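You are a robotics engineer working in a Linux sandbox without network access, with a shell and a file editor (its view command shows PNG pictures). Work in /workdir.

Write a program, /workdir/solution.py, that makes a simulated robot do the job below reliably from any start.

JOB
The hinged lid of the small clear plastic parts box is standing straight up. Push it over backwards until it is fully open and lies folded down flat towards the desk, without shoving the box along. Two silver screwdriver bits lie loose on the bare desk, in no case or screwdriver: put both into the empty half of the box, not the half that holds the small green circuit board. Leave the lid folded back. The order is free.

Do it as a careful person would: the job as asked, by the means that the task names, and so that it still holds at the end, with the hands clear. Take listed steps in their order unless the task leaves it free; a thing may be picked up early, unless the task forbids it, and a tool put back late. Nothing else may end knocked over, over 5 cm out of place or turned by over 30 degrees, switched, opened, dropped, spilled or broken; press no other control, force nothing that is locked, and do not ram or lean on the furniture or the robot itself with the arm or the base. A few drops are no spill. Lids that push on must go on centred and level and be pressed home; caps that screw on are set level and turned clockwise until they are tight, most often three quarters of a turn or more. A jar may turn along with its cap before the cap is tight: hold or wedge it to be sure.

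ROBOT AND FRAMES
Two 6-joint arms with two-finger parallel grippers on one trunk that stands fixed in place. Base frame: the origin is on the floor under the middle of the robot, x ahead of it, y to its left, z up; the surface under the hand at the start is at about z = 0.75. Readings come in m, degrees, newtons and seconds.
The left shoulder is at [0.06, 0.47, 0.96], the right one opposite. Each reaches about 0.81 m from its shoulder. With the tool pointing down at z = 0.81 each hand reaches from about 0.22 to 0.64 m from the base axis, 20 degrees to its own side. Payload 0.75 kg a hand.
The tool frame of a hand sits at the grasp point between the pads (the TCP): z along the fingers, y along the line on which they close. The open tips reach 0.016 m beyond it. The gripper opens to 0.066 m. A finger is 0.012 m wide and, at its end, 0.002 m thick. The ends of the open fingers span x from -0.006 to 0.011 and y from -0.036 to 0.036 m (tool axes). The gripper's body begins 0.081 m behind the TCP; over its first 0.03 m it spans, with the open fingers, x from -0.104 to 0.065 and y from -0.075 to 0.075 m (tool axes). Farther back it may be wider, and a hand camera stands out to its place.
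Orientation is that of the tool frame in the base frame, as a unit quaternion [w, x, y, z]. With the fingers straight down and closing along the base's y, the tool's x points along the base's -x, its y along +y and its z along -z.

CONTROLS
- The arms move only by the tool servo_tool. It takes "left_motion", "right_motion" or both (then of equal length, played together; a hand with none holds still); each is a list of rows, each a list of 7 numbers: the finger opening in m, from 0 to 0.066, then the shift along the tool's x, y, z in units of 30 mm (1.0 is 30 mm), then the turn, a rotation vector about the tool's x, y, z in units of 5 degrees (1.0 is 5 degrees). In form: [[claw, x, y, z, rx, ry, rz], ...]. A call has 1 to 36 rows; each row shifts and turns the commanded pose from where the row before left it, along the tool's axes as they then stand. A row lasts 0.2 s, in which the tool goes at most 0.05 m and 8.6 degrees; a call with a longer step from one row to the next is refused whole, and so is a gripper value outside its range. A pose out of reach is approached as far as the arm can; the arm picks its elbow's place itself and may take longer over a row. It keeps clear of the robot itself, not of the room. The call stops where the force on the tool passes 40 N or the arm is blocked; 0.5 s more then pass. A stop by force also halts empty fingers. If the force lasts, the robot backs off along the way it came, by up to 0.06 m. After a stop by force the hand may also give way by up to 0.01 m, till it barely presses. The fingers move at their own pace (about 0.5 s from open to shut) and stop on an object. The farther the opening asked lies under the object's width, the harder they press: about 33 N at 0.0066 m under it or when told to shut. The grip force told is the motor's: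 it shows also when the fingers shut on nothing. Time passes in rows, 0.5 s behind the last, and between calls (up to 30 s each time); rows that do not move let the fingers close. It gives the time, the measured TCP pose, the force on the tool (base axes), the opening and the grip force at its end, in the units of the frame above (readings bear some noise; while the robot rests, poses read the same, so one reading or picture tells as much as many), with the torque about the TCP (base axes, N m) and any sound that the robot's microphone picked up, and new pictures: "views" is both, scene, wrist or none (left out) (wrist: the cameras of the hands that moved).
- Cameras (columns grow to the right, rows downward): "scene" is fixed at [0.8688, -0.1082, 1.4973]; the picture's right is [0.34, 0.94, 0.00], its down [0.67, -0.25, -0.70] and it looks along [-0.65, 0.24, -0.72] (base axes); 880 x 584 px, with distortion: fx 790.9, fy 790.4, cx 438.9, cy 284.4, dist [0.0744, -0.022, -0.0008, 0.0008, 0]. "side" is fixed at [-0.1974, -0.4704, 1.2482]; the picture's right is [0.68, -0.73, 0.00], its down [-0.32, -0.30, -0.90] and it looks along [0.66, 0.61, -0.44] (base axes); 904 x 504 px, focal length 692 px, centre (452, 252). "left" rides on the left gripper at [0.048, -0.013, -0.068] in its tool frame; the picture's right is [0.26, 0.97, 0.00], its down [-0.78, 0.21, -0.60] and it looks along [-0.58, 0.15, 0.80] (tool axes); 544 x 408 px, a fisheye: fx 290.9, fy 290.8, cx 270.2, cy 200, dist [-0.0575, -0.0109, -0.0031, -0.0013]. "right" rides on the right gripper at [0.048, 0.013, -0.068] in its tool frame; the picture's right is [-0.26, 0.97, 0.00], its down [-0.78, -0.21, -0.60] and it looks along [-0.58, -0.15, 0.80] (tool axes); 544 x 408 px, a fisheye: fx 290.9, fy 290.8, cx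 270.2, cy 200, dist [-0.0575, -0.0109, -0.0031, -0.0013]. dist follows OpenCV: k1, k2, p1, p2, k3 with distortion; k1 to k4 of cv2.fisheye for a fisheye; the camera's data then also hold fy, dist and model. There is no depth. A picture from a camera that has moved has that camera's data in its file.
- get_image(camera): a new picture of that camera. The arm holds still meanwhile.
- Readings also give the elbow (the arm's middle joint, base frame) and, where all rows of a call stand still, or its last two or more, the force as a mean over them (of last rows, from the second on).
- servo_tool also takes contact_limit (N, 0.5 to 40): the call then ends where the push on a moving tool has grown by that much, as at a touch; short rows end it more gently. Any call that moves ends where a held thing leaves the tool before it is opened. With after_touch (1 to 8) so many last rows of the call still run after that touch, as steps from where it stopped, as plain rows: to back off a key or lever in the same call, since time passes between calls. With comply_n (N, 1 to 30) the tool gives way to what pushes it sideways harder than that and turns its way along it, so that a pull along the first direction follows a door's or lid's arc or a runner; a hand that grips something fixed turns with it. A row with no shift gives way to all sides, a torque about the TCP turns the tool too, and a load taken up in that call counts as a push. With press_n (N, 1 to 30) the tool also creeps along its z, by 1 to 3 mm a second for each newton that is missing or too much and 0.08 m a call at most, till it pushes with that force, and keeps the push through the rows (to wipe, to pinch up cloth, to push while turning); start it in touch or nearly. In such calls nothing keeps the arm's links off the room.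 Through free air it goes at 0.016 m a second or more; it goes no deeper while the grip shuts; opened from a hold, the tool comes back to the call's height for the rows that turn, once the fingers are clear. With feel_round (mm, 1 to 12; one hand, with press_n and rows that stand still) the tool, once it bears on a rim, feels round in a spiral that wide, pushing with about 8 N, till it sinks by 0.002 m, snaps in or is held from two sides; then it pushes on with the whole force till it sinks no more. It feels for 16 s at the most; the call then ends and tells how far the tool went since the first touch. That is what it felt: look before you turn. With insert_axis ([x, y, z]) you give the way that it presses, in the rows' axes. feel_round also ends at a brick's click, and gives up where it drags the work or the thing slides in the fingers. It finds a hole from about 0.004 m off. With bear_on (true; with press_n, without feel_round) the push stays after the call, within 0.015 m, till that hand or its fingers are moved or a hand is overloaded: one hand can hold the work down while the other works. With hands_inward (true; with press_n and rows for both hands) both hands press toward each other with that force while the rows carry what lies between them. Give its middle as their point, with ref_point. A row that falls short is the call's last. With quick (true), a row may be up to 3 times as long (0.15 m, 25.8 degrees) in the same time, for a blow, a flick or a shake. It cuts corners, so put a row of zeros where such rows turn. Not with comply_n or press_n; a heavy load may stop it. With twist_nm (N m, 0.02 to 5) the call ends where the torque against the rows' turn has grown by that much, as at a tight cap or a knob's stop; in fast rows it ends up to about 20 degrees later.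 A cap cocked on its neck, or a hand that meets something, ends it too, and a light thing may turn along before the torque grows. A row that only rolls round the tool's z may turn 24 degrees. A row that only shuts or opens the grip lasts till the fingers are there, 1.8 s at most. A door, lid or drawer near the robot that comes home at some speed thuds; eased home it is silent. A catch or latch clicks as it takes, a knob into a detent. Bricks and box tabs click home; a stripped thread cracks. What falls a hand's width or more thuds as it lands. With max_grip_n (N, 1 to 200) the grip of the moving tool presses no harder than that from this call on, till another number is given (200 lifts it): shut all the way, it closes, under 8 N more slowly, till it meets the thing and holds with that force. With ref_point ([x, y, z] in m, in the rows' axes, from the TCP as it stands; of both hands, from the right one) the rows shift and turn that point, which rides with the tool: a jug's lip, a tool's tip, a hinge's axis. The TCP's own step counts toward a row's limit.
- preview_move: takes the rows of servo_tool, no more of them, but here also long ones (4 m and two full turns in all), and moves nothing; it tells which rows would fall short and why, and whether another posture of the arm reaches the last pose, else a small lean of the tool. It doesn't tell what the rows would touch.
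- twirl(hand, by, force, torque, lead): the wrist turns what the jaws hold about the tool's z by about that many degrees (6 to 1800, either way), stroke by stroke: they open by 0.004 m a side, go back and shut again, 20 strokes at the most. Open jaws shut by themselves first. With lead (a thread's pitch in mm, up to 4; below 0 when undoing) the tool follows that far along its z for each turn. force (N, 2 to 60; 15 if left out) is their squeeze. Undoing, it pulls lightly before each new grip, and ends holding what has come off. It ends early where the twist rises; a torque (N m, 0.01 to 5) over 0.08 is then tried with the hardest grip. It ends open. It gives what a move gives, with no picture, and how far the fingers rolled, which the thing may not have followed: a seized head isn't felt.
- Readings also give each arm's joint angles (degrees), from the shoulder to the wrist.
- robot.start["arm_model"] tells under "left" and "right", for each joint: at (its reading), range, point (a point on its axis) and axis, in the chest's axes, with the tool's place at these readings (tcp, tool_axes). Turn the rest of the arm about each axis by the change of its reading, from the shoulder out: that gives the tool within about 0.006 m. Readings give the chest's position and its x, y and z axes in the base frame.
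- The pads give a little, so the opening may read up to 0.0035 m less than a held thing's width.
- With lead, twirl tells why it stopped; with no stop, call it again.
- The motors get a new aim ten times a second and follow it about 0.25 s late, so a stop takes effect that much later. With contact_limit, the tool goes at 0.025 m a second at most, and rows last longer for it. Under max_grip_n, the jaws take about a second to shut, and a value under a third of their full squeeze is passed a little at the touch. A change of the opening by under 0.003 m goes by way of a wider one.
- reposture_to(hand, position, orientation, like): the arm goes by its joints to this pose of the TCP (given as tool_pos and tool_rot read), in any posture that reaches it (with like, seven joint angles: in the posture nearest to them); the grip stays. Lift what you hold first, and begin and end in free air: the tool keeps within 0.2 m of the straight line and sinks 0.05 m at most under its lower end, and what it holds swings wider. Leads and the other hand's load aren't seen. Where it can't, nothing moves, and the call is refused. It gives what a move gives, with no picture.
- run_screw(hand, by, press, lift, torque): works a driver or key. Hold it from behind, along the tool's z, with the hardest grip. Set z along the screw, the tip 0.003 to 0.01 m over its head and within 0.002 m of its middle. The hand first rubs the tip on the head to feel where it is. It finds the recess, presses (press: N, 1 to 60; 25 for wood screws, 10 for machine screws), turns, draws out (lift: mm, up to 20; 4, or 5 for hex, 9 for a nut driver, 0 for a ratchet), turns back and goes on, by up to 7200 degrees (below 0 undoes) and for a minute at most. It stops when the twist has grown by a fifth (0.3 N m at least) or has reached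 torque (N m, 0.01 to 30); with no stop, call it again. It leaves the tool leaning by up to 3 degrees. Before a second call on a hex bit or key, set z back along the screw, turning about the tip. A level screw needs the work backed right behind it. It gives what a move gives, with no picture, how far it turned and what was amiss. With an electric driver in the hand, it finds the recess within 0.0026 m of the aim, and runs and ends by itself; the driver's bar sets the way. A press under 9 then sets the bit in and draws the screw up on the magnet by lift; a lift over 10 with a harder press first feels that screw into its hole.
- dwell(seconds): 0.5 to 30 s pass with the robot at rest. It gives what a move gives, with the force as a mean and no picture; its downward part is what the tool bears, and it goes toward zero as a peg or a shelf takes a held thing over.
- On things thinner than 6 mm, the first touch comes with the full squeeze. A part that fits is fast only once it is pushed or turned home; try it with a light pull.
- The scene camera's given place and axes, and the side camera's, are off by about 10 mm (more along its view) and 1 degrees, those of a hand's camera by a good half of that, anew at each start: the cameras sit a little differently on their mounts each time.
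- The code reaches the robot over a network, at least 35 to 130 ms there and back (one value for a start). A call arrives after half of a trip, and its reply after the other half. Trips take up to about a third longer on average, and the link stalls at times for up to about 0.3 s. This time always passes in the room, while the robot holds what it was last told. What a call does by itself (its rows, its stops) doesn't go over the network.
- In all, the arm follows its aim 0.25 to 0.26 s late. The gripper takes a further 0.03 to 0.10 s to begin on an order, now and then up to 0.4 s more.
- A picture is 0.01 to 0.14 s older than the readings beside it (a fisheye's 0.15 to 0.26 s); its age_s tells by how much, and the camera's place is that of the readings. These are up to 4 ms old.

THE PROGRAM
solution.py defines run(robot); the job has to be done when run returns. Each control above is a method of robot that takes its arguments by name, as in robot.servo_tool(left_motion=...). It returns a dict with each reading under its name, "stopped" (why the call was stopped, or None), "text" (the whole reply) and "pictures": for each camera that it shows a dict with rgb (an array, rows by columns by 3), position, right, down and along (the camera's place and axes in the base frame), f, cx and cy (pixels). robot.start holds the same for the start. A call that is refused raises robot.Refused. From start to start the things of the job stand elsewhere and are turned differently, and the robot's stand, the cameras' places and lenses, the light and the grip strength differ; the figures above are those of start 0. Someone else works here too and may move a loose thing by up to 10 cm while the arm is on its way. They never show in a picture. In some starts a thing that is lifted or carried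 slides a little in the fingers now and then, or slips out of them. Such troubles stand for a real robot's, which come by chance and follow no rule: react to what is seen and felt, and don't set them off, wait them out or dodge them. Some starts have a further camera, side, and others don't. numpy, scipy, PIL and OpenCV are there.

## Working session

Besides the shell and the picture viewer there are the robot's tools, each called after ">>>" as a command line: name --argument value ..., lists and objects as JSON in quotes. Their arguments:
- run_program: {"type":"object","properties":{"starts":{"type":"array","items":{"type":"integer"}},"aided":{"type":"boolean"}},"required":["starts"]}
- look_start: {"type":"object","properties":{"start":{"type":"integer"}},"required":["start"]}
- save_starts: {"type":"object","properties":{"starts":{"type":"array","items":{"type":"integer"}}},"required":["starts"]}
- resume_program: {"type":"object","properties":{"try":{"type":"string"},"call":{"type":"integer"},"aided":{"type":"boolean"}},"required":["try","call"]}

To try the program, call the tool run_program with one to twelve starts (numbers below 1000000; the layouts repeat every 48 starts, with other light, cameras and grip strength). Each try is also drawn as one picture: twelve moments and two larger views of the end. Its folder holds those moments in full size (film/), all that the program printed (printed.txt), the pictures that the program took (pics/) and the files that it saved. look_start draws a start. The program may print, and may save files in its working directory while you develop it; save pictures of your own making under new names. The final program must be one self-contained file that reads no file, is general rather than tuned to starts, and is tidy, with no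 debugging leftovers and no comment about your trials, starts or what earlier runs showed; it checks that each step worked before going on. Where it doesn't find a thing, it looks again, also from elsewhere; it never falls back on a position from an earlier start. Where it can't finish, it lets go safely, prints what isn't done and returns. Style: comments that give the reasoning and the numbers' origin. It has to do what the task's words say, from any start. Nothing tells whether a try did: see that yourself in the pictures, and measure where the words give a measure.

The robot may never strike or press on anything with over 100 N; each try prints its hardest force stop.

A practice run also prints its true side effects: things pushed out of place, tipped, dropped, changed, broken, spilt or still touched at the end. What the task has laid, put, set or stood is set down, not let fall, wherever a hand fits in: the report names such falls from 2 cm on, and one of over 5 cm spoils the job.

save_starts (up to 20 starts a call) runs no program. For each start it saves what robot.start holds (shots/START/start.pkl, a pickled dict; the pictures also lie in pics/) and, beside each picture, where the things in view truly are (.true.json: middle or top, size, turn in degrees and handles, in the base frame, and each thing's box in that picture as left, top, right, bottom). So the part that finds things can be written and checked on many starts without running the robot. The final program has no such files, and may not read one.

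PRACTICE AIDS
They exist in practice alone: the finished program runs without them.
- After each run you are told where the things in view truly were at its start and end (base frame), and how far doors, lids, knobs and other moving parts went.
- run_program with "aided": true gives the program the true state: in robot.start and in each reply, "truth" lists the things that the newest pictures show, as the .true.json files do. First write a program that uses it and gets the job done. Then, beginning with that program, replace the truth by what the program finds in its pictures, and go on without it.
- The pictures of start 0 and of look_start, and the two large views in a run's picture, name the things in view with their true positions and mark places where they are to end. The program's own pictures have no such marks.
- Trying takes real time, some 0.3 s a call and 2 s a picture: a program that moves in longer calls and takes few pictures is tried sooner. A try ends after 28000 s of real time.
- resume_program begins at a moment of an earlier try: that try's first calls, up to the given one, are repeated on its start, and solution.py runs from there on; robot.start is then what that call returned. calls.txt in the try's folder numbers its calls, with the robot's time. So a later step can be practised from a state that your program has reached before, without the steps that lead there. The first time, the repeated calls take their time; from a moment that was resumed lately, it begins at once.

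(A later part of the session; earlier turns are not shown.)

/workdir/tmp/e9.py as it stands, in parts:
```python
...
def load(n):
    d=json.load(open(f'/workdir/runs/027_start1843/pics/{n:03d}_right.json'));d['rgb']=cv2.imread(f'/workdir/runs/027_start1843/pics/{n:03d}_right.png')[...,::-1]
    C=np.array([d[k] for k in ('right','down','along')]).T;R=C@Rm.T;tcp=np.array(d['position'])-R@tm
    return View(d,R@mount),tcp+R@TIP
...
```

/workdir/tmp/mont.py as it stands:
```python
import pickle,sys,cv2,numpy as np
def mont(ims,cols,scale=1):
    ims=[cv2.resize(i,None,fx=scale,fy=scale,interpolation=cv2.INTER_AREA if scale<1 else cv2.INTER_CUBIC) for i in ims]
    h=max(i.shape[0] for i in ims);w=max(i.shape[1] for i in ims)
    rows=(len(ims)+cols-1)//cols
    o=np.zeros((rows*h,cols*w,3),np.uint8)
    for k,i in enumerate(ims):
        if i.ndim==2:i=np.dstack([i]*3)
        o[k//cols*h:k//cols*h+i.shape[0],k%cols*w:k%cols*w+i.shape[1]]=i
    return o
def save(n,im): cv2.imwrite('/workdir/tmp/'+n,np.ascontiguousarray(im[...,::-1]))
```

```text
truly, at the start (base frame, m): clear parts box lid middle [0.398, -0.019, 0.811], turned to 95.3 degrees (shut 0.0, open 170.0); 1.8 mm flat bit middle [0.399, -0.177, 0.752], turned -60.0 degrees; clear parts box top [0.437, -0.053, 0.752], turned 13.0 degrees; 1.8 mm cross bit middle [0.606, 0.254, 0.752], turned 174.0 degrees; rear right second propeller blade middle [0.363, 0.214, 0.8], turned to -0.0 degrees (shut 0.0, open 360.0); rear right first propeller blade middle [0.389, 0.248, 0.8], turned to 0.0 degrees (shut 0.0, open 360.0); rear right motor middle [0.362, 0.247, 0.794], turned to 0.0 degrees (shut 0.0, open 360.0); front right second propeller blade middle [0.496, 0.232, 0.821], turned to -0.0 degrees (shut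 0.0, open 360.0); rear right drone arm middle [0.373, 0.269, 0.785], turned to 0.0 degrees (shut 0.0, open 100.0); battery door middle [0.391, 0.207, 0.76], turned to -0.0 degrees (shut 75.0, open 0.0); tool roll pocket flap middle [0.427, 0.091, 0.758], turned to -0.0 degrees (shut 150.0, open 0.0); pry tool middle [0.461, 0.162, 0.771], turned -90.0 degrees; front right motor middle [0.488, 0.262, 0.815], turned to 0.0 degrees (shut 0.0, open 360.0); drone top cover middle [0.461, 0.213, 0.766], turned 97.0 degrees; front right first propeller blade middle [0.513, 0.27, 0.821], turned to -0.0 degrees (shut 0.0, open 360.0); front right drone arm middle [0.482, 0.276, 0.801], turned to 0.0 degrees (shut 0.0, open 100.0)
truly, at the end (base frame, m): clear parts box lid middle [0.39, 0.014, 0.78], turned to 170.0 degrees (shut 0.0, open 170.0); 1.8 mm flat bit middle [0.437, -0.064, 0.754], turned 15.0 degrees; clear parts box top [0.437, -0.053, 0.752], turned 13.0 degrees; 1.8 mm cross bit middle [0.451, -0.063, 0.754], turned 12.0 degrees; chipped propeller blade middle [0.333, 0.398, 0.8], turned to -0.0 degrees (shut 0.0, open 360.0); rear left first propeller blade middle [0.353, 0.402, 0.799], turned to 0.0 degrees (shut 0.0, open 360.0); rear left motor middle [0.342, 0.427, 0.793], turned to 0.0 degrees (shut 0.0, open 360.0); rear left drone arm middle [0.357, 0.409, 0.784], turned to 0.0 degrees (shut 0.0, open 100.0); front left second propeller blade middle [0.459, 0.409, 0.821], turned to 0.0 degrees (shut 0.0, open 360.0); 6 mm nut driver bit middle [0.35, 0.357, 0.767], turned -89.0 degrees; 5.5 mm nut driver bit middle [0.351, 0.348, 0.767], turned -89.0 degrees; 5 mm nut driver bit middle [0.351, 0.366, 0.767], turned -89.0 degrees; front left first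 propeller blade middle [0.46, 0.419, 0.819], turned to 0.0 degrees (shut 0.0, open 360.0); 4.8 mm nut driver bit middle [0.352, 0.375, 0.767], turned -89.0 degrees; 4.5 mm nut driver bit middle [0.35, 0.34, 0.767], turned -89.0 degrees; 3.5 mm nut driver bit middle [0.35, 0.331, 0.767], turned -89.0 degrees
truly, parts that move: clear parts box lid turns from 0 (shut) to 170 (open) degrees: 95.3 at the start, 95.3 to 170 on the way, 170 at the end; rear right second propeller blade turns from 0 (shut) to 360 (open) degrees: -0 at the start, -0 to -0 on the way, -0 at the end; rear right first propeller blade turns from 0 (shut) to 360 (open) degrees: 0 at the start, 0 to 0 on the way, 0 at the end; rear right motor turns from 0 (shut) to 360 (open) degrees: 0 at the start, 0 to 0 on the way, 0 at the end; front right second propeller blade turns from 0 (shut) to 360 (open) degrees: -0 at the start, -0 to -0 on the way, -0 at the end; rear right drone arm turns from 0 (shut) to 100 (open) degrees: 0 at the start, 0 to 0 on the way, 0 at the end; battery door turns from 75 (shut) to 0 (open) degrees: -0 at the start, -0 to -0 on the way, -0 at the end; tool roll pocket flap turns from 150 (shut) to 0 (open) degrees: -0 at the start, -0 to -0 on the way, -0 at the end
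Done: the lid lies flat and both bits are in the box.

start 501493: the program ran to its end; ended at 319 s after 215 calls; force stops 0; side effects: none; picture: runs/031_start501493/film.png
truly, at the start (base frame, m): clear parts box lid middle [0.374, -0.194, 0.811], turned to 94.8 degrees (shut 0.0, open 170.0); 1.8 mm flat bit middle [0.299, -0.227, 0.752], turned -60.0 degrees; clear parts box top [0.347, -0.151, 0.752], turned 176.0 degrees; 1.8 mm cross bit middle [0.506, 0.204, 0.752], turned 174.0 degrees; tool roll pocket flap middle [0.327, 0.041, 0.758], turned to -0.0 degrees (shut 150.0, open 0.0); rear right second propeller blade middle [0.263, 0.164, 0.8], turned to -0.0 degrees (shut 0.0, open 360.0); soldering station plug middle [0.372, -0.56, 0.835], turned 180.0 degrees; pry tool middle [0.361, 0.112, 0.771], turned -90.0 degrees; soldering station middle [0.335, -0.35, 0.796], turned 90.0 degrees; front right second propeller blade middle [0.396, 0.182, 0.821], turned to -0.0 degrees (shut 0.0, open 360.0); soldering station power button middle [0.394, -0.381, 0.783], slid to -0.0 (shut 0.0, open 0.002); fume fan plug middle [0.468, -0.56, 0.835], turned 180.0 degrees; rear right first propeller blade middle [0.289, 0.198, 0.8], turned to 0.0 degrees (shut 0.0, open 360.0); small bit case middle [0.408, 0.07, 0.757], turned -61.0 degrees; rear right motor middle [0.262, 0.197, 0.794], turned to 0.0 degrees (shut 0.0, open 360.0); temperature dial middle [0.403, -0.33, 0.775], turned to -0.0 degrees (shut -60.0, open 60.0)
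truly, at the end (base frame, m): clear parts box lid middle [0.368, -0.223, 0.78], turned to 170.0 degrees (shut 0.0, open 170.0); 1.8 mm flat bit middle [0.339, -0.163, 0.754], turned -1.0 degrees; clear parts box top [0.335, -0.149, 0.752], turned -177.0 degrees; 1.8 mm cross bit middle [0.323, -0.144, 0.754], turned 3.0 degrees; front left second propeller blade middle [0.359, 0.359, 0.821], turned to 0.0 degrees (shut 0.0, open 360.0); front left first propeller blade middle [0.36, 0.369, 0.819], turned to 0.0 degrees (shut 0.0, open 360.0); front left motor middle [0.371, 0.388, 0.814], turned to -0.0 degrees (shut 0.0, open 360.0); front left drone arm middle [0.367, 0.374, 0.8], turned to 0.0 degrees (shut 0.0, open 100.0); soldering station middle [0.335, -0.35, 0.796], turned 90.0 degrees; rear left first propeller blade middle [0.253, 0.352, 0.799], turned to 0.0 degrees (shut 0.0, open 360.0); chipped propeller blade middle [0.233, 0.348, 0.8], turned to -0.0 degrees (shut 0.0, open 360.0); camera drone middle [0.337, 0.294, 0.789], turned -87.0 degrees; rear left motor middle [0.242, 0.377, 0.793], turned to 0.0 degrees (shut 0.0, open 360.0); rear left drone arm middle [0.257, 0.359, 0.784], turned to 0.0 degrees (shut 0.0, open 100.0); drone camera middle [0.401, 0.304, 0.791], turned to 0.0 degrees (shut 0.0, open -85.0); soldering station power button middle [0.394, -0.381, 0.783], slid to -0.0 (shut 0.0, open 0.002)
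truly, parts that move: clear parts box lid turns from 0 (shut) to 170 (open) degrees: 94.8 at the start, 88.1 to 170 on the way, 170 at the end; tool roll pocket flap turns from 150 (shut) to 0 (open) degrees: -0 at the start, -0 to -0 on the way, -0 at the end; rear right second propeller blade turns from 0 (shut) to 360 (open) degrees: -0 at the start, -0 to -0 on the way, -0 at the end; front right second propeller blade turns from 0 (shut) to 360 (open) degrees: -0 at the start, -0 to -0 on the way, -0 at the end; soldering station power button slides from 0 (shut) to 2 (open) mm: -0 at the start, -0 to -0 on the way, -0 at the end; rear right first propeller blade turns from 0 (shut) to 360 (open) degrees: 0 at the start, 0 to 0 on the way, 0 at the end; rear right motor turns from 0 (shut) to 360 (open) degrees: 0 at the start, 0 to 0 on the way, 0 at the end; temperature dial turns from -60 (shut) to 60 (open) degrees: -0 at the start, -0 to -0 on the way, -0 at the end
Done: the lid lies flat and both bits are in the box.

start 295412: the program ran to its end; ended at 192 s after 138 calls; force stops 0; side effects: none; picture: runs/031_start295412/film.png
truly, at the start (base frame, m): clear parts box lid middle [0.432, -0.091, 0.811], turned to 94.8 degrees (shut 0.0, open 170.0); 1.8 mm flat bit middle [0.349, -0.177, 0.752], turned -60.0 degrees; clear parts box top [0.381, -0.088, 0.752], turned -130.0 degrees; 1.8 mm cross bit middle [0.556, 0.254, 0.752], turned 174.0 degrees; soldering station middle [0.385, -0.3, 0.796], turned 90.0 degrees; temperature dial middle [0.453, -0.28, 0.775], turned to -0.0 degrees (shut -60.0, open 60.0); soldering station power button middle [0.445, -0.331, 0.783], slid to -0.0 (shut 0.0, open 0.002); soldering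 iron middle [0.578, -0.223, 0.787], turned -90.0 degrees; soldering iron stand middle [0.571, -0.222, 0.777], turned -90.0 degrees; brass wool pot middle [0.562, -0.34, 0.767], turned -90.0 degrees; soldering iron lead middle [0.598, -0.189, 0.755]; clear parts box middle [0.4, -0.065, 0.761], turned -130.0 degrees; soldering station plug middle [0.422, -0.51, 0.835], turned 180.0 degrees; soldering station cord middle [0.403, -0.44, 0.762]; spare motor board middle [0.421, -0.042, 0.755], turned -40.0 degrees; rear right second propeller blade middle [0.313, 0.214, 0.8], turned to -0.0 degrees (shut 0.0, open 360.0)
truly, at the end (base frame, m): clear parts box lid middle [0.457, -0.116, 0.78], turned to 170.0 degrees (shut 0.0, open 170.0); 1.8 mm flat bit middle [0.384, -0.088, 0.754], turned -128.0 degrees; clear parts box top [0.379, -0.09, 0.752], turned -130.0 degrees; 1.8 mm cross bit middle [0.377, -0.098, 0.754], turned -129.0 degrees; front left second propeller blade middle [0.409, 0.409, 0.821], turned to 0.0 degrees (shut 0.0, open 360.0); rear left first propeller blade middle [0.303, 0.402, 0.799], turned to 0.0 degrees (shut 0.0, open 360.0); front left first propeller blade middle [0.41, 0.419, 0.819], turned to 0.0 degrees (shut 0.0, open 360.0); chipped propeller blade middle [0.283, 0.398, 0.8], turned to -0.0 degrees (shut 0.0, open 360.0); camera drone middle [0.387, 0.344, 0.789], turned -87.0 degrees; rear left motor middle [0.292, 0.427, 0.793], turned to 0.0 degrees (shut 0.0, open 360.0); soldering station middle [0.385, -0.3, 0.796], turned 90.0 degrees; front left motor middle [0.421, 0.438, 0.814], turned to -0.0 degrees (shut 0.0, open 360.0); rear left drone arm middle [0.307, 0.409, 0.784], turned to 0.0 degrees (shut 0.0, open 100.0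); front left drone arm middle [0.417, 0.424, 0.8], turned to 0.0 degrees (shut 0.0, open 100.0); 6 mm nut driver bit middle [0.3, 0.357, 0.767], turned -89.0 degrees; rear right first propeller blade middle [0.339, 0.248, 0.8], turned to 0.0 degrees (shut 0.0, open 360.0)
truly, parts that move: clear parts box lid turns from 0 (shut) to 170 (open) degrees: 94.8 at the start, 94.8 to 170 on the way, 170 at the end; temperature dial turns from -60 (shut) to 60 (open) degrees: -0 at the start, -0 to -0 on the way, -0 at the end; soldering station power button slides from 0 (shut) to 2 (open) mm: -0 at the start, -0 to -0 on the way, -0 at the end; rear right second propeller blade turns from 0 (shut) to 360 (open) degrees: -0 at the start, -0 to -0 on the way, -0 at the end; rear right first propeller blade turns from 0 (shut) to 360 (open) degrees: 0 at the start, 0 to 0 on the way, 0 at the end; rear right motor turns from 0 (shut) to 360 (open) degrees: 0 at the start, 0 to 0 on the way, 0 at the end; tool roll pocket flap turns from 150 (shut) to 0 (open) degrees: -0 at the start, -0 to -0 on the way, -0 at the end; front right second propeller blade turns from 0 (shut) to 360 (open) degrees: -0 at the start, -0 to -0 on the way, -0 at the end
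Done: the lid lies flat and both bits are in the box.

start 761709: the program ran to its end; ended at 299 s after 210 calls; force stops 0; side effects: none; picture: runs/031_start761709/film.png
truly, at the start (base frame, m): clear parts box lid middle [0.382, -0.142, 0.811], turned to 95.0 degrees (shut 0.0, open 170.0); 1.8 mm flat bit middle [0.399, -0.227, 0.752], turned -60.0 degrees; clear parts box top [0.369, -0.093, 0.752], turned 159.0 degrees; 1.8 mm cross bit middle [0.606, 0.204, 0.752], turned 174.0 degrees; rear right second propeller blade middle [0.363, 0.164, 0.8], turned to -0.0 degrees (shut 0.0, open 360.0); rear right first propeller blade middle [0.389, 0.198, 0.8], turned to 0.0 degrees (shut 0.0, open 360.0); rear right motor middle [0.362, 0.197, 0.794], turned to 0.0 degrees (shut 0.0, open 360.0); tool roll pocket flap middle [0.427, 0.041, 0.758], turned to -0.0 degrees (shut 150.0, open 0.0); battery door middle [0.391, 0.157, 0.76], turned to -0.0 degrees (shut 75.0, open 0.0); pry tool middle [0.461, 0.112, 0.771], turned -90.0 degrees; front right second propeller blade middle [0.496, 0.182, 0.821], turned to -0.0 degrees (shut 0.0, open 360.0); rear right drone arm middle [0.373, 0.219, 0.785], turned to 0.0 degrees (shut 0.0, open 100.0); drone top cover middle [0.46, 0.163, 0.766], turned 97.0 degrees; front right motor middle [0.488, 0.212, 0.815], turned to 0.0 degrees (shut 0.0, open 360.0); small bit case middle [0.508, 0.07, 0.757], turned -61.0 degrees; steel case opener middle [0.41, 0.201, 0.754], turned -90.0 degrees
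truly, at the end (base frame, m): clear parts box lid middle [0.369, -0.175, 0.78], turned to 170.0 degrees (shut 0.0, open 170.0); 1.8 mm flat bit middle [0.366, -0.108, 0.754], turned -18.0 degrees; clear parts box top [0.368, -0.093, 0.752], turned 159.0 degrees; 1.8 mm cross bit middle [0.387, -0.102, 0.754], turned -16.0 degrees; chipped propeller blade middle [0.333, 0.348, 0.8], turned to -0.0 degrees (shut 0.0, open 360.0); rear left first propeller blade middle [0.352, 0.352, 0.799], turned to 0.0 degrees (shut 0.0, open 360.0); rear left motor middle [0.342, 0.377, 0.793], turned to 0.0 degrees (shut 0.0, open 360.0); rear left drone arm middle [0.357, 0.359, 0.784], turned to 0.0 degrees (shut 0.0, open 100.0); front left second propeller blade middle [0.459, 0.36, 0.821], turned to 0.0 degrees (shut 0.0, open 360.0); front left first propeller blade middle [0.46, 0.369, 0.819], turned to 0.0 degrees (shut 0.0, open 360.0); soldering station middle [0.435, -0.35, 0.796], turned 90.0 degrees; front left motor middle [0.471, 0.388, 0.814], turned to -0.0 degrees (shut 0.0, open 360.0); 4.8 mm nut driver bit middle [0.352, 0.325, 0.767], turned -89.0 degrees; 5 mm nut driver bit middle [0.351, 0.316, 0.767], turned -89.0 degrees; 6 mm nut driver bit middle [0.35, 0.307, 0.767], turned -89.0 degrees; 5.5 mm nut driver bit middle [0.351, 0.298, 0.767], turned -89.0 degrees
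truly, parts that move: clear parts box lid turns from 0 (shut) to 170 (open) degrees: 95 at the start, 65.3 to 170 on the way, 170 at the end; rear right second propeller blade turns from 0 (shut) to 360 (open) degrees: -0 at the start, -0 to -0 on the way, -0 at the end; rear right first propeller blade turns from 0 (shut) to 360 (open) degrees: 0 at the start, 0 to 0 on the way, 0 at the end; rear right motor turns from 0 (shut) to 360 (open) degrees: 0 at the start, 0 to 0 on the way, 0 at the end; tool roll pocket flap turns from 150 (shut) to 0 (open) degrees: -0 at the start, -0 to -0 on the way, -0 at the end; battery door turns from 75 (shut) to 0 (open) degrees: -0 at the start, -0 to -0 on the way, -0 at the end; front right second propeller blade turns from 0 (shut) to 360 (open) degrees: -0 at the start, -0 to -0 on the way, -0 at the end; rear right drone arm turns from 0 (shut) to 100 (open) degrees: 0 at the start, 0 to 0 on the way, 0 at the end
Done: the lid lies flat and both bits are in the box.
```

```bash
cd /workdir
for s in 926699 10114; do echo == $s; cat runs/031_start$s/calls.txt | awk '{printf "%s:%s%s ",$1,$2,substr($4,1,1)}' | fold -w 200; echo; ls runs/031_start$s/pics/*.png | sed 's/.*\///;s/.png//' | tr '\n' ' '; echo; done; head -c 600 runs/031_start10114/pics/004_left.json
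```

```text
== 926699
1:2.8s 2:5.8s 3:5.9g 4:7.9s 5:8.0g 6:10.0s 7:10.1g 8:12.1s 9:12.2g 10:14.6s 11:14.7g 12:16.5s 13:16.6g 14:18.6s 15:18.7g 16:20.7s 17:20.8g 18:24.6s 19:26.9s 20:26.9g 21:28.9s 22:29.0g 23:31.0s 24:31.1
g 25:33.1s 26:33.2g 27:35.6s 28:35.7g 29:37.5s 30:37.6g 31:39.6s 32:39.7g 33:41.7s 34:41.8g 35:45.4s 36:45.5g 37:47.1s 38:47.2g 39:51.5s 40:51.6g 41:53.2s 42:53.3g 43:55.0s 44:55.1g 45:59.6s 46:59.7g 
47:61.3s 48:61.4g 49:63.5s 50:65.5s 51:69.5s 52:71.5s 53:72.7s 54:72.8g 55:74.4s 56:74.5g 57:79.0s 58:79.1g 59:80.7s 60:80.8g 61:82.5s 62:82.5g 63:86.9s 64:88.7s 65:88.8g 66:90.5s 67:90.5g 68:92.0s 69
:92.1g 70:94.5s 71:95.5s 72:96.5s 73:97.5s 74:97.6g 75:98.8s 76:100.7s 77:102.5s 78:106.8s 79:109.8s 80:110.8s 81:111.8s 82:112.8s 83:113.8s 84:114.8s 85:116.6s 86:118.5s 87:121.9s 88:124.1s 89:124.2g
 90:125.8s 91:125.9g 92:130.1s 93:130.2g 94:131.9s 95:132.0g 96:133.7s 97:133.7g 98:137.8s 99:137.9g 100:139.5s 101:139.6g 102:141.8s 103:144.4s 104:148.4s 105:150.2s 106:151.4s 107:151.5g 108:153.1s 
109:153.2g 110:157.4s 111:157.5g 112:159.2s 113:159.3g 114:160.9s 115:161.0g 116:165.1s 117:165.2g 118:166.8s 119:166.9g 120:168.8s 121:170.8s 122:175.2s 123:176.8s 124:177.8s 125:178.8s 126:179.7s 12
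7:180.7s 128:181.7s 129:182.7s 130:185.5s 131:186.7s 132:186.8g 133:188.4s 134:188.5g 135:191.2s 136:191.2g 137:192.6s 138:194.4s 139:194.5g 140:196.2s 141:196.3g 142:197.7s 143:197.8g 144:200.0s 145:
201.0s 146:202.0s 147:203.0s 148:204.0s 149:205.0s 150:206.0s 151:206.1g 152:207.7s 153:209.9s 154:210.9s 155:211.9s 156:212.9s 157:213.9s 158:214.8s 159:215.8s 160:216.8s 161:216.9g 162:218.1s 163:21
9.1s 164:220.1s 165:222.0s 166:223.8s 167:227.1s 168:227.2g 169:228.6s 170:228.7g 171:233.0s 172:233.9s 173:234.9s 174:235.9s 175:236.9s 176:237.9s 177:238.9s 178:239.9s 179:241.3s 180:244.5s 181:246.
7s 182:246.8g 183:251.0s 184:254.4s 185:254.5g 186:258.9s 187:260.6s 188:260.7g 189:262.4s 190:262.5g 191:263.9s 192:264.0g 193:266.2s 194:267.2s 195:268.2s 196:269.2s 197:270.2s 198:271.2s 199:272.2s
 200:273.1s 201:273.2g 202:274.5s 203:276.4s 204:278.2s 205:285.1s 206:285.2g 207:287.9s 208:288.9s 209:289.9s 210:290.9s 211:291.9s 212:292.9s 213:293.9s 214:294.9s 215:296.3s 216:297.3s 217:299.7s 2
18:299.8g 219:302.1s 220:306.5s 221:309.5s 222:309.6g 223:312.6s 224:315.1s 225:315.1g 226:317.1s 227:317.2g 228:319.2s 229:319.3g 230:321.3s 231:321.4g 232:323.8s 233:323.9g 234:326.1s 235:326.2g 236
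:328.2s 237:328.3g 238:330.3s 239:330.4g 240:334.4s 241:336.8s 242:336.9g 243:338.9s 244:339.0g 245:341.0s 246:341.1g 247:342.9s 248:342.9g 249:345.4s 250:345.4g 251:347.6s 252:347.7g 253:349.7s 254:3
49.8g 255:351.8s 256:351.9g 257:356.8s 
000_left 000_right 000_scene 000_side 004_left 006_left 008_left 011_left 013_left 015_left 018_left 020_left 024_right 026_right 029_right 031_right 033_right 036_right 038_right 040_right 043_right 045_right 048_right 050_right 052_right 055_right 057_right 065_right 067_right 070_right 072_right 074_right 078_right 080_right 083_right 089_right 107_right 109_right 112_right 114_right 116_right 119_right 121_right 128_right 130_right 133_right 135_right 137_right 139_right 142_right 157_right 159_right 161_right 164_right 166_right 169_right 177_right 188_right 196_right 198_right 212_right 215_left 219_left 221_left 223_left 232_left 238_left 251_left 256_right 259_left 261_left 263_left 265_left 268_left 270_left 272_left 274_left 277_right 279_right 282_right 284_right 286_right 288_right 290_right 292_right 
== 10114
1:2.9s 2:5.3s 3:5.4g 4:7.5s 5:7.6g 6:9.7s 7:9.8g 8:11.9s 9:12.0g 10:14.5s 11:14.6g 12:16.5s 13:16.6g 14:18.7s 15:18.8g 16:20.9s 17:21.0g 18:24.9s 19:27.2s 20:27.4g 21:29.6s 22:29.7g 23:31.7s 24:31.9g 
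25:33.9s 26:34.0g 27:36.5s 28:36.6g 29:38.5s 30:38.6g 31:40.7s 32:40.8g 33:42.9s 34:43.0g 35:48.8s 36:48.9g 37:50.5s 38:50.7g 39:55.0s 40:55.1g 41:56.6s 42:56.8g 43:58.3s 44:58.4g 45:62.7s 46:62.9g 47
:64.5s 48:64.7g 49:66.6s 50:68.6s 51:73.3s 52:75.0s 53:76.0s 54:77.0s 55:79.9s 56:84.5s 57:89.0s 58:89.1g 59:90.8s 60:91.0g 61:96.3s 62:96.4g 63:101.8s 64:103.9s 65:104.0g 66:105.7s 67:105.9g 68:107.4
s 69:107.5g 70:110.0s 71:111.0s 72:112.1s 73:113.2s 74:114.2s 75:115.2s 76:115.4g 77:116.7s 78:117.7s 79:118.8s 80:120.7s 81:122.6s 82:128.9s 83:129.1g 84:137.0s 85:140.2s 86:144.9s 87:149.0s 88:149.1
g 89:151.9s 90:152.1g 91:153.8s 92:155.8s 93:156.0g 94:157.7s 95:157.8g 96:159.3s 97:159.4g 98:161.5s 99:162.5s 100:163.6s 101:164.6s 102:165.7s 103:165.8g 104:167.1s 105:169.0s 106:170.9s 107:174.7s 
108:174.8g 109:178.5s 110:179.5s 111:180.6s 112:181.6s 113:182.7s 114:183.7s 115:184.8s 116:185.8s 117:186.8s 118:187.9s 119:190.5s 120:190.7g 121:192.8s 122:197.2s 123:199.8s 124:199.9g 125:202.0s 12
6:202.1g 127:204.2s 128:204.3g 129:206.3s 130:206.5g 131:208.9s 132:209.1g 133:211.5s 134:211.7g 135:213.7s 136:213.8g 137:215.9s 138:216.0g 139:220.0s 140:222.5s 141:222.6g 142:224.7s 143:224.8g 144:
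226.8s 145:227.0g 146:229.0s 147:229.2g 148:231.6s 149:231.8g 150:234.0s 151:234.1g 152:236.2s 153:236.3g 154:238.3s 155:238.5g 156:243.6s 
000_left 000_right 000_scene 000_side 004_left 006_left 008_left 011_left 013_left 015_left 018_left 020_left 024_right 026_right 029_right 031_right 033_right 036_right 038_right 040_right 043_right 045_right 048_right 050_right 052_right 055_right 057_right 070_left 073_left 076_left 080_left 082_left 085_left 093_left 102_left 109_right 111_right 115_right 117_right 119_right 126_right 132_right 145_right 150_left 152_left 154_left 156_left 159_left 161_left 163_left 165_left 169_right 171_right 173_right 175_right 178_right 180_right 182_right 184_right 
{"position": [0.2033, 0.2677, 0.9854], "right": [-0.2569, 0.9664, -0.001], "down": [0.774, 0.2064, 0.5986], "along": [0.5787, 0.1531, -0.801], "f": 290.9, "cx": 270.2, "cy": 200.0, "fy": 290.8, "dist": [-0.0575, -0.0109, -0.0031, -0.0013], "model": "fisheye", "age_s": 0.234}
```

```bash
cd /workdir/tmp && python -c "
from mont import *
import json
ims=[]
for r,L in (('926699',('177_right','188_right','196_right','198_right','212_right','215_left')),('10114',('080_left','082_left','085_left','093_left','102_left','109_right'))):
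    for n in L:
        im=cv2.imread(f'/workdir/runs/031_start{r}/pics/{n}.png')[:300,:,::-1].copy();d=json.load(open(f'/workdir/runs/031_start{r}/pics/{n}.json'))
        print(r,n,d['position'],d['along'])
        cv2.putText(im,n,(5,290),0,0.7,(255,255,0),2);ims.append(im)
save('a.png',mont(ims,3,0.95))
"
```

```text
926699 177_right [0.4958, -0.1239, 0.8239] [0.6712, 0.3019, -0.677]
926699 188_right [0.4923, -0.1272, 0.8248] [0.66, 0.3025, -0.6876]
926699 196_right [0.3947, -0.0718, 0.876] [0.5431, 0.2052, -0.8143]
926699 198_right [0.3879, -0.0784, 0.8902] [0.544, 0.2044, -0.8139]
926699 212_right [0.3822, -0.0707, 0.9706] [0.5025, 0.3709, -0.781]
926699 215_left [0.5379, 0.2593, 0.9657] [0.6607, -0.1016, -0.7437]
10114 080_left [0.6194, 0.2199, 0.9153] [-0.2205, 0.4517, -0.8645]
10114 082_left [0.6197, 0.2221, 0.8821] [-0.2254, 0.4535, -0.8622]
10114 085_left [0.6234, 0.222, 0.8636] [-0.2249, 0.4576, -0.8602]
10114 093_left [0.6207, 0.2181, 0.8385] [-0.2259, 0.4557, -0.861]
10114 102_left [0.4543, -0.0464, 0.8859] [0.0644, 0.4249, -0.9029]
10114 109_right [0.4227, -0.0829, 0.9576] [0.5864, 0.3747, -0.7182]
```

View /workdir/tmp/a.png

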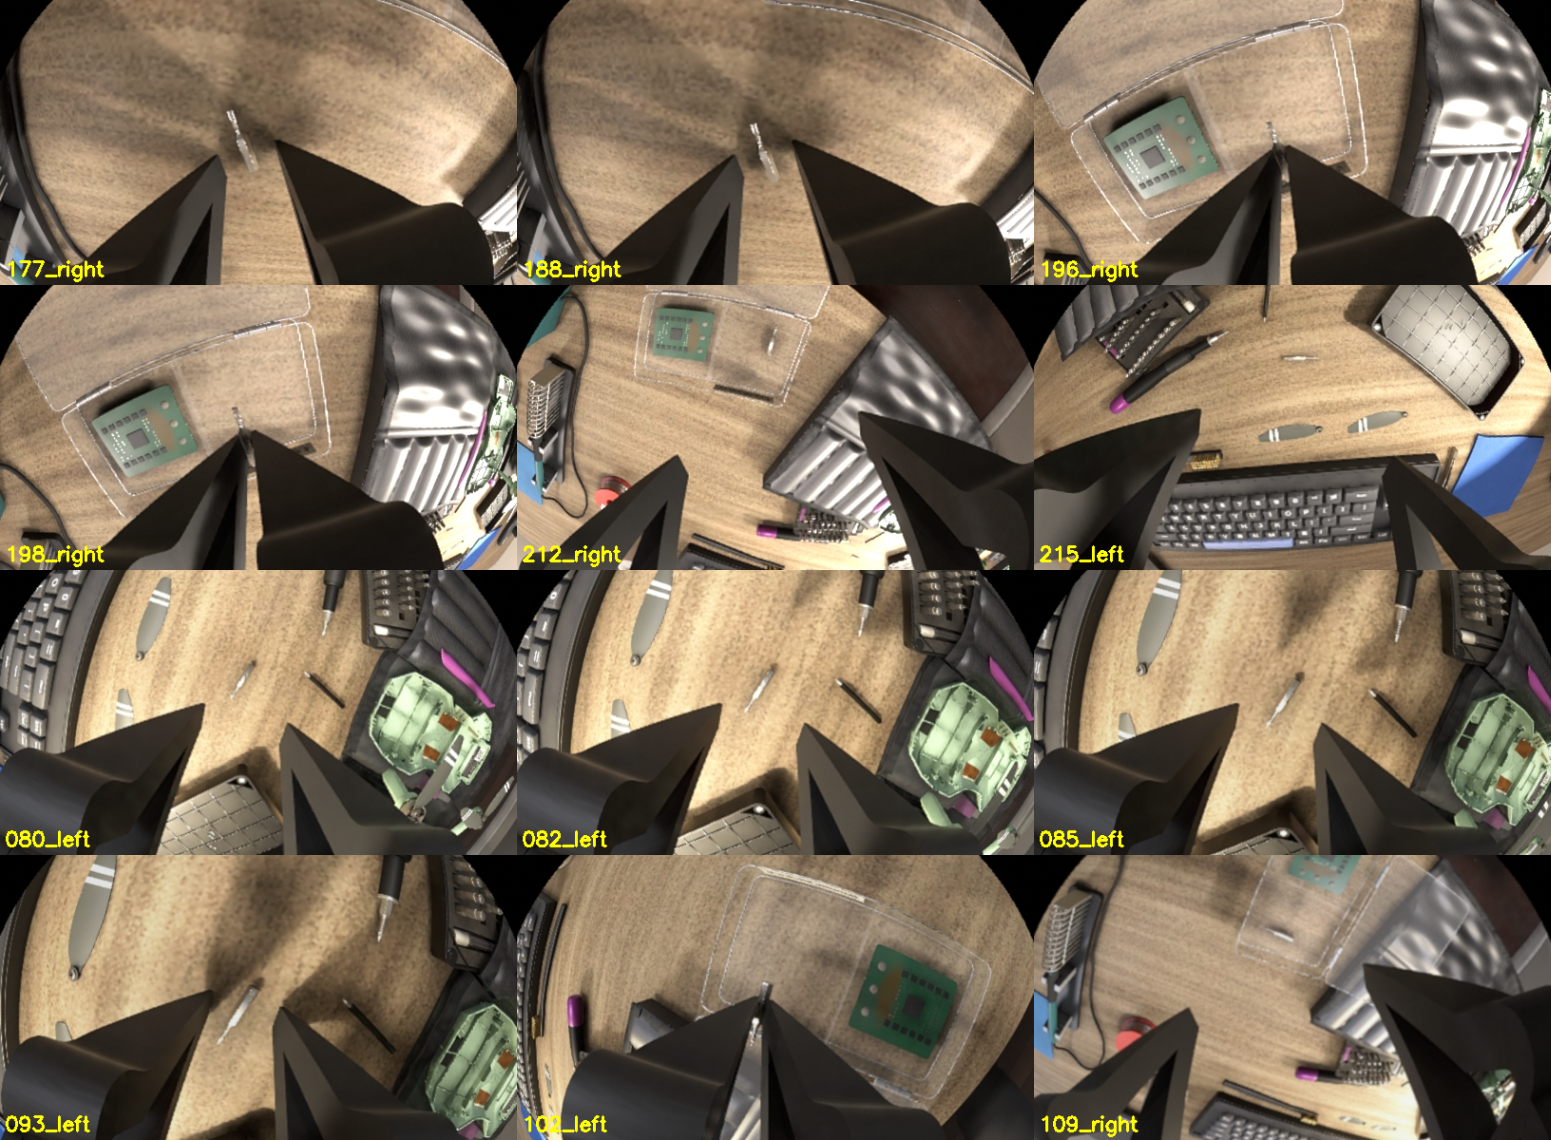

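```bash
cd /workdir && cat src/faults.json; echo '{}' > src/faults.json; python build.py dev; cat solution.py
```

```text
{}
import sys;sys.path.insert(0,'/workdir/src')
from dev import run
```

>>> run_program --starts '[926699,10114,501493,492320]' --aided true

```text
start 926699: the program ran to its end; ended at 322 s after 230 calls; force stops 0; side effects: none; picture: runs/032_start926699/film.png
truly, at the start (base frame, m): clear parts box lid middle [0.401, -0.084, 0.811], turned to 94.8 degrees (shut 0.0, open 170.0); 1.8 mm flat bit middle [0.399, -0.177, 0.752], turned -60.0 degrees; clear parts box top [0.431, -0.043, 0.752], turned 108.0 degrees; 1.8 mm cross bit middle [0.606, 0.254, 0.752], turned 174.0 degrees; rear right second propeller blade middle [0.363, 0.214, 0.8], turned to -0.0 degrees (shut 0.0, open 360.0); tool roll pocket flap middle [0.427, 0.091, 0.758], turned to -0.0 degrees (shut 150.0, open 0.0); rear right first propeller blade middle [0.389, 0.248, 0.8], turned to 0.0 degrees (shut 0.0, open 360.0); rear right motor middle [0.362, 0.247, 0.794], turned to 0.0 degrees (shut 0.0, open 360.0); pry tool middle [0.461, 0.162, 0.771], turned -90.0 degrees; battery door middle [0.391, 0.207, 0.76], turned to -0.0 degrees (shut 75.0, open 0.0); front right second propeller blade middle [0.496, 0.232, 0.821], turned to -0.0 degrees (shut 0.0, open 360.0); rear right drone arm middle [0.373, 0.269, 0.785], turned to 0.0 degrees (shut 0.0, open 100.0); drone top cover middle [0.461, 0.213, 0.766], turned 97.0 degrees; front right motor middle [0.488, 0.262, 0.815], turned to 0.0 degrees (shut 0.0, open 360.0); small bit case middle [0.508, 0.12, 0.757], turned -61.0 degrees; steel case opener middle [0.41, 0.251, 0.754],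 turned -90.0 degrees
truly, at the end (base frame, m): clear parts box lid middle [0.367, -0.096, 0.78], turned to 170.0 degrees (shut 0.0, open 170.0); 1.8 mm flat bit middle [0.413, -0.039, 0.754], turned 117.0 degrees; clear parts box top [0.43, -0.045, 0.752], turned 108.0 degrees; 1.8 mm cross bit middle [0.434, -0.051, 0.754], turned 115.0 degrees; chipped propeller blade middle [0.333, 0.398, 0.8], turned to -0.0 degrees (shut 0.0, open 360.0); rear left first propeller blade middle [0.353, 0.402, 0.799], turned to 0.0 degrees (shut 0.0, open 360.0); rear left motor middle [0.342, 0.427, 0.793], turned to 0.0 degrees (shut 0.0, open 360.0); rear left drone arm middle [0.357, 0.409, 0.784], turned to 0.0 degrees (shut 0.0, open 100.0); front left second propeller blade middle [0.459, 0.409, 0.821], turned to 0.0 degrees (shut 0.0, open 360.0); 6 mm nut driver bit middle [0.35, 0.357, 0.767], turned -89.0 degrees; 5.5 mm nut driver bit middle [0.351, 0.348, 0.767], turned -89.0 degrees; 5 mm nut driver bit middle [0.351, 0.366, 0.767], turned -89.0 degrees; front left first propeller blade middle [0.46, 0.419, 0.819], turned to 0.0 degrees (shut 0.0, open 360.0); 4.8 mm nut driver bit middle [0.352, 0.375, 0.767], turned -89.0 degrees; 4.5 mm nut driver bit middle [0.35, 0.34, 0.767], turned -89.0 degrees; 3.5 mm nut driver bit middle [0.35, 0.331, 0.767], turned -89.0 degrees
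truly, parts that move: clear parts box lid turns from 0 (shut) to 170 (open) degrees: 94.8 at the start, 58.6 to 170 on the way, 170 at the end; rear right second propeller blade turns from 0 (shut) to 360 (open) degrees: -0 at the start, -0 to -0 on the way, -0 at the end; tool roll pocket flap turns from 150 (shut) to 0 (open) degrees: -0 at the start, -0 to -0 on the way, -0 at the end; rear right first propeller blade turns from 0 (shut) to 360 (open) degrees: 0 at the start, 0 to 0 on the way, 0 at the end; rear right motor turns from 0 (shut) to 360 (open) degrees: 0 at the start, 0 to 0 on the way, 0 at the end; battery door turns from 75 (shut) to 0 (open) degrees: -0 at the start, -0 to -0 on the way, -0 at the end; front right second propeller blade turns from 0 (shut) to 360 (open) degrees: -0 at the start, -0 to -0 on the way, -0 at the end; rear right drone arm turns from 0 (shut) to 100 (open) degrees: 0 at the start, 0 to 0 on the way, 0 at the end
Done: the lid lies flat and both bits are in the box.

start 10114: the program ran to its end; ended at 201 s after 134 calls; force stops 0; side effects: none; picture: runs/032_start10114/film.png
truly, at the start (base frame, m): clear parts box lid middle [0.437, 0.002, 0.811], turned to 94.8 degrees (shut 0.0, open 170.0); 1.8 mm flat bit middle [0.399, -0.177, 0.752], turned -60.0 degrees; clear parts box top [0.475, -0.032, 0.752], turned 13.0 degrees; 1.8 mm cross bit middle [0.606, 0.254, 0.752], turned 174.0 degrees; rear right second propeller blade middle [0.363, 0.214, 0.8], turned to -0.0 degrees (shut 0.0, open 360.0); rear right first propeller blade middle [0.389, 0.248, 0.8], turned to 0.0 degrees (shut 0.0, open 360.0); rear right motor middle [0.362, 0.247, 0.794], turned to 0.0 degrees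 (shut 0.0, open 360.0); rear right drone arm middle [0.373, 0.269, 0.785], turned to 0.0 degrees (shut 0.0, open 100.0); front right second propeller blade middle [0.496, 0.232, 0.821], turned to -0.0 degrees (shut 0.0, open 360.0); front right motor middle [0.488, 0.262, 0.815], turned to 0.0 degrees (shut 0.0, open 360.0); battery door middle [0.391, 0.207, 0.76], turned to -0.0 degrees (shut 75.0, open 0.0); front right drone arm middle [0.482, 0.276, 0.801], turned to 0.0 degrees (shut 0.0, open 100.0); front right first propeller blade middle [0.513, 0.27, 0.821], turned to -0.0 degrees (shut 0.0, open 360.0); pry tool middle [0.461, 0.162, 0.771], turned -90.0 degrees; drone top cover middle [0.461, 0.213, 0.766], turned 97.0 degrees; 3.2 mm nut driver bit middle [0.348, 0.313, 0.767], turned -89.0 degrees
truly, at the end (base frame, m): clear parts box lid middle [0.425, 0.035, 0.78], turned to 170.0 degrees (shut 0.0, open 170.0); 1.8 mm flat bit middle [0.473, -0.043, 0.754], turned 12.0 degrees; clear parts box top [0.472, -0.032, 0.752], turned 13.0 degrees; 1.8 mm cross bit middle [0.483, -0.016, 0.754], turned -175.0 degrees; chipped propeller blade middle [0.333, 0.398, 0.8], turned to -0.0 degrees (shut 0.0, open 360.0); rear left first propeller blade middle [0.353, 0.402, 0.799], turned to 0.0 degrees (shut 0.0, open 360.0); rear left motor middle [0.342, 0.427, 0.793], turned to 0.0 degrees (shut 0.0, open 360.0); rear left drone arm middle [0.357, 0.409, 0.784], turned to 0.0 degrees (shut 0.0, open 100.0); front left second propeller blade middle [0.459, 0.409, 0.821], turned to 0.0 degrees (shut 0.0, open 360.0); 6 mm nut driver bit middle [0.35, 0.357, 0.767], turned -89.0 degrees; 5.5 mm nut driver bit middle [0.351, 0.348, 0.767], turned -89.0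 degrees; 5 mm nut driver bit middle [0.351, 0.366, 0.767], turned -89.0 degrees; front left first propeller blade middle [0.46, 0.419, 0.819], turned to 0.0 degrees (shut 0.0, open 360.0); 4.8 mm nut driver bit middle [0.352, 0.375, 0.767], turned -89.0 degrees; 4.5 mm nut driver bit middle [0.35, 0.34, 0.767], turned -89.0 degrees; 3.5 mm nut driver bit middle [0.35, 0.331, 0.767], turned -89.0 degrees
truly, parts that move: clear parts box lid turns from 0 (shut) to 170 (open) degrees: 94.8 at the start, 94.8 to 170 on the way, 170 at the end; rear right second propeller blade turns from 0 (shut) to 360 (open) degrees: -0 at the start, -0 to -0 on the way, -0 at the end; rear right first propeller blade turns from 0 (shut) to 360 (open) degrees: 0 at the start, 0 to 0 on the way, 0 at the end; rear right motor turns from 0 (shut) to 360 (open) degrees: 0 at the start, 0 to 0 on the way, 0 at the end; rear right drone arm turns from 0 (shut) to 100 (open) degrees: 0 at the start, 0 to 0 on the way, 0 at the end; front right second propeller blade turns from 0 (shut) to 360 (open) degrees: -0 at the start, -0 to -0 on the way, -0 at the end; front right motor turns from 0 (shut) to 360 (open) degrees: 0 at the start, 0 to 0 on the way, 0 at the end; battery door turns from 75 (shut) to 0 (open) degrees: -0 at the start, -0 to -0 on the way, -0 at the end
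Done: the lid lies flat and both bits are in the box.

start 501493: the program ran to its end; ended at 302 s after 214 calls; force stops 0; side effects: none; picture: runs/032_start501493/film.png
truly, at the start (base frame, m): clear parts box lid middle [0.374, -0.194, 0.811], turned to 94.8 degrees (shut 0.0, open 170.0); 1.8 mm flat bit middle [0.299, -0.227, 0.752], turned -60.0 degrees; clear parts box top [0.347, -0.151, 0.752], turned 176.0 degrees; 1.8 mm cross bit middle [0.506, 0.204, 0.752], turned 174.0 degrees; tool roll pocket flap middle [0.327, 0.041, 0.758], turned to -0.0 degrees (shut 150.0, open 0.0); rear right second propeller blade middle [0.263, 0.164, 0.8], turned to -0.0 degrees (shut 0.0, open 360.0); soldering station plug middle [0.372, -0.56, 0.835], turned 180.0 degrees; pry tool middle [0.361, 0.112, 0.771], turned -90.0 degrees; soldering station middle [0.335, -0.35, 0.796], turned 90.0 degrees; front right second propeller blade middle [0.396, 0.182, 0.821], turned to -0.0 degrees (shut 0.0, open 360.0); soldering station power button middle [0.394, -0.381, 0.783], slid to -0.0 (shut 0.0, open 0.002); fume fan plug middle [0.468, -0.56, 0.835], turned 180.0 degrees; rear right first propeller blade middle [0.289, 0.198, 0.8], turned to 0.0 degrees (shut 0.0, open 360.0); small bit case middle [0.408, 0.07, 0.757], turned -61.0 degrees; rear right motor middle [0.262, 0.197, 0.794], turned to 0.0 degrees (shut 0.0, open 360.0); temperature dial middle [0.403, -0.33, 0.775], turned to -0.0 degrees (shut -60.0, open 60.0)
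truly, at the end (base frame, m): clear parts box lid middle [0.365, -0.224, 0.78], turned to 170.0 degrees (shut 0.0, open 170.0); 1.8 mm flat bit middle [0.329, -0.164, 0.754], turned 176.0 degrees; clear parts box top [0.33, -0.151, 0.752], turned -176.0 degrees; 1.8 mm cross bit middle [0.335, -0.147, 0.754], turned 176.0 degrees; front left second propeller blade middle [0.359, 0.359, 0.821], turned to 0.0 degrees (shut 0.0, open 360.0); front left first propeller blade middle [0.36, 0.369, 0.819], turned to 0.0 degrees (shut 0.0, open 360.0); front left motor middle [0.371, 0.388, 0.814], turned to -0.0 degrees (shut 0.0, open 360.0); front left drone arm middle [0.367, 0.374, 0.8], turned to 0.0 degrees (shut 0.0, open 100.0); soldering station middle [0.335, -0.35, 0.796], turned 90.0 degrees; rear left first propeller blade middle [0.253, 0.352, 0.799], turned to 0.0 degrees (shut 0.0, open 360.0); chipped propeller blade middle [0.233, 0.348, 0.8], turned to -0.0 degrees (shut 0.0, open 360.0); camera drone middle [0.337, 0.294, 0.789], turned -87.0 degrees; rear left motor middle [0.242, 0.377, 0.793], turned to 0.0 degrees (shut 0.0, open 360.0); rear left drone arm middle [0.257, 0.359, 0.784], turned to 0.0 degrees (shut 0.0, open 100.0); soldering station power button middle [0.394, -0.381, 0.783], slid to -0.0 (shut 0.0, open 0.002); drone camera middle [0.401, 0.304, 0.791], turned to 0.0 degrees (shut 0.0, open -85.0)
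truly, parts that move: clear parts box lid turns from 0 (shut) to 170 (open) degrees: 94.8 at the start, 91.2 to 170 on the way, 170 at the end; tool roll pocket flap turns from 150 (shut) to 0 (open) degrees: -0 at the start, -0 to -0 on the way, -0 at the end; rear right second propeller blade turns from 0 (shut) to 360 (open) degrees: -0 at the start, -0 to -0 on the way, -0 at the end; front right second propeller blade turns from 0 (shut) to 360 (open) degrees: -0 at the start, -0 to -0 on the way, -0 at the end; soldering station power button slides from 0 (shut) to 2 (open) mm: -0 at the start, -0 to -0 on the way, -0 at the end; rear right first propeller blade turns from 0 (shut) to 360 (open) degrees: 0 at the start, 0 to 0 on the way, 0 at the end; rear right motor turns from 0 (shut) to 360 (open) degrees: 0 at the start, 0 to 0 on the way, 0 at the end; temperature dial turns from -60 (shut) to 60 (open) degrees: -0 at the start, -0 to -0 on the way, -0 at the end
Done: the lid lies flat and both bits are in the box.

start 492320: the program ran to its end; ended at 253 s after 180 calls; force stops 0; side effects: none; picture: runs/032_start492320/film.png
truly, at the start (base frame, m): clear parts box lid middle [0.4, -0.097, 0.811], turned to 94.8 degrees (shut 0.0, open 170.0); 1.8 mm flat bit middle [0.349, -0.227, 0.752], turned -60.0 degrees; clear parts box top [0.451, -0.094, 0.752], turned 58.0 degrees; 1.8 mm cross bit middle [0.556, 0.204, 0.752], turned 174.0 degrees; rear right second propeller blade middle [0.313, 0.164, 0.8], turned to -0.0 degrees (shut 0.0, open 360.0); soldering station middle [0.385, -0.35, 0.796], turned 90.0 degrees; rear right first propeller blade middle [0.339, 0.198, 0.8], turned to 0.0 degrees (shut 0.0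, open 360.0); rear right motor middle [0.312, 0.197, 0.794], turned to 0.0 degrees (shut 0.0, open 360.0); temperature dial middle [0.453, -0.33, 0.775], turned to -0.0 degrees (shut -60.0, open 60.0); soldering station power button middle [0.444, -0.381, 0.783], slid to -0.0 (shut 0.0, open 0.002); front right second propeller blade middle [0.446, 0.182, 0.821], turned to -0.0 degrees (shut 0.0, open 360.0); rear right drone arm middle [0.323, 0.219, 0.785], turned to 0.0 degrees (shut 0.0, open 100.0); battery door middle [0.341, 0.157, 0.76], turned to -0.0 degrees (shut 75.0, open 0.0); tool roll pocket flap middle [0.377, 0.041, 0.758], turned to -0.0 degrees (shut 150.0, open 0.0); pry tool middle [0.411, 0.112, 0.771], turned -90.0 degrees; front right motor middle [0.438, 0.212, 0.815], turned to 0.0 degrees (shut 0.0, open 360.0)
truly, at the end (base frame, m): clear parts box lid middle [0.37, -0.08, 0.78], turned to 170.0 degrees (shut 0.0, open 170.0); 1.8 mm flat bit middle [0.453, -0.083, 0.754], turned 60.0 degrees; clear parts box top [0.45, -0.096, 0.752], turned 57.0 degrees; 1.8 mm cross bit middle [0.453, -0.105, 0.754], turned 59.0 degrees; front left second propeller blade middle [0.409, 0.359, 0.821], turned to 0.0 degrees (shut 0.0, open 360.0); front left first propeller blade middle [0.41, 0.369, 0.819], turned to 0.0 degrees (shut 0.0, open 360.0); rear left first propeller blade middle [0.303, 0.352, 0.799], turned to 0.0 degrees (shut 0.0, open 360.0); chipped propeller blade middle [0.283, 0.348, 0.8], turned to -0.0 degrees (shut 0.0, open 360.0); rear left motor middle [0.292, 0.377, 0.793], turned to 0.0 degrees (shut 0.0, open 360.0); front left motor middle [0.421, 0.388, 0.814], turned to -0.0 degrees (shut 0.0, open 360.0); soldering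 station middle [0.385, -0.35, 0.796], turned 90.0 degrees; rear left drone arm middle [0.307, 0.359, 0.784], turned to 0.0 degrees (shut 0.0, open 100.0); front left drone arm middle [0.417, 0.374, 0.8], turned to 0.0 degrees (shut 0.0, open 100.0); camera drone middle [0.387, 0.294, 0.789], turned -87.0 degrees; 4.8 mm nut driver bit middle [0.302, 0.325, 0.767], turned -89.0 degrees; 5 mm nut driver bit middle [0.301, 0.316, 0.767], turned -89.0 degrees
truly, parts that move: clear parts box lid turns from 0 (shut) to 170 (open) degrees: 94.8 at the start, 94.8 to 170 on the way, 170 at the end; rear right second propeller blade turns from 0 (shut) to 360 (open) degrees: -0 at the start, -0 to -0 on the way, -0 at the end; rear right first propeller blade turns from 0 (shut) to 360 (open) degrees: 0 at the start, 0 to 0 on the way, 0 at the end; rear right motor turns from 0 (shut) to 360 (open) degrees: 0 at the start, 0 to 0 on the way, 0 at the end; temperature dial turns from -60 (shut) to 60 (open) degrees: -0 at the start, -0 to -0 on the way, -0 at the end; soldering station power button slides from 0 (shut) to 2 (open) mm: -0 at the start, -0 to -0 on the way, -0 at the end; front right second propeller blade turns from 0 (shut) to 360 (open) degrees: -0 at the start, -0 to -0 on the way, -0 at the end; rear right drone arm turns from 0 (shut) to 100 (open) degrees: 0 at the start, 0 to 0 on the way, 0 at the end
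Done: the lid lies flat and both bits are in the box.
```

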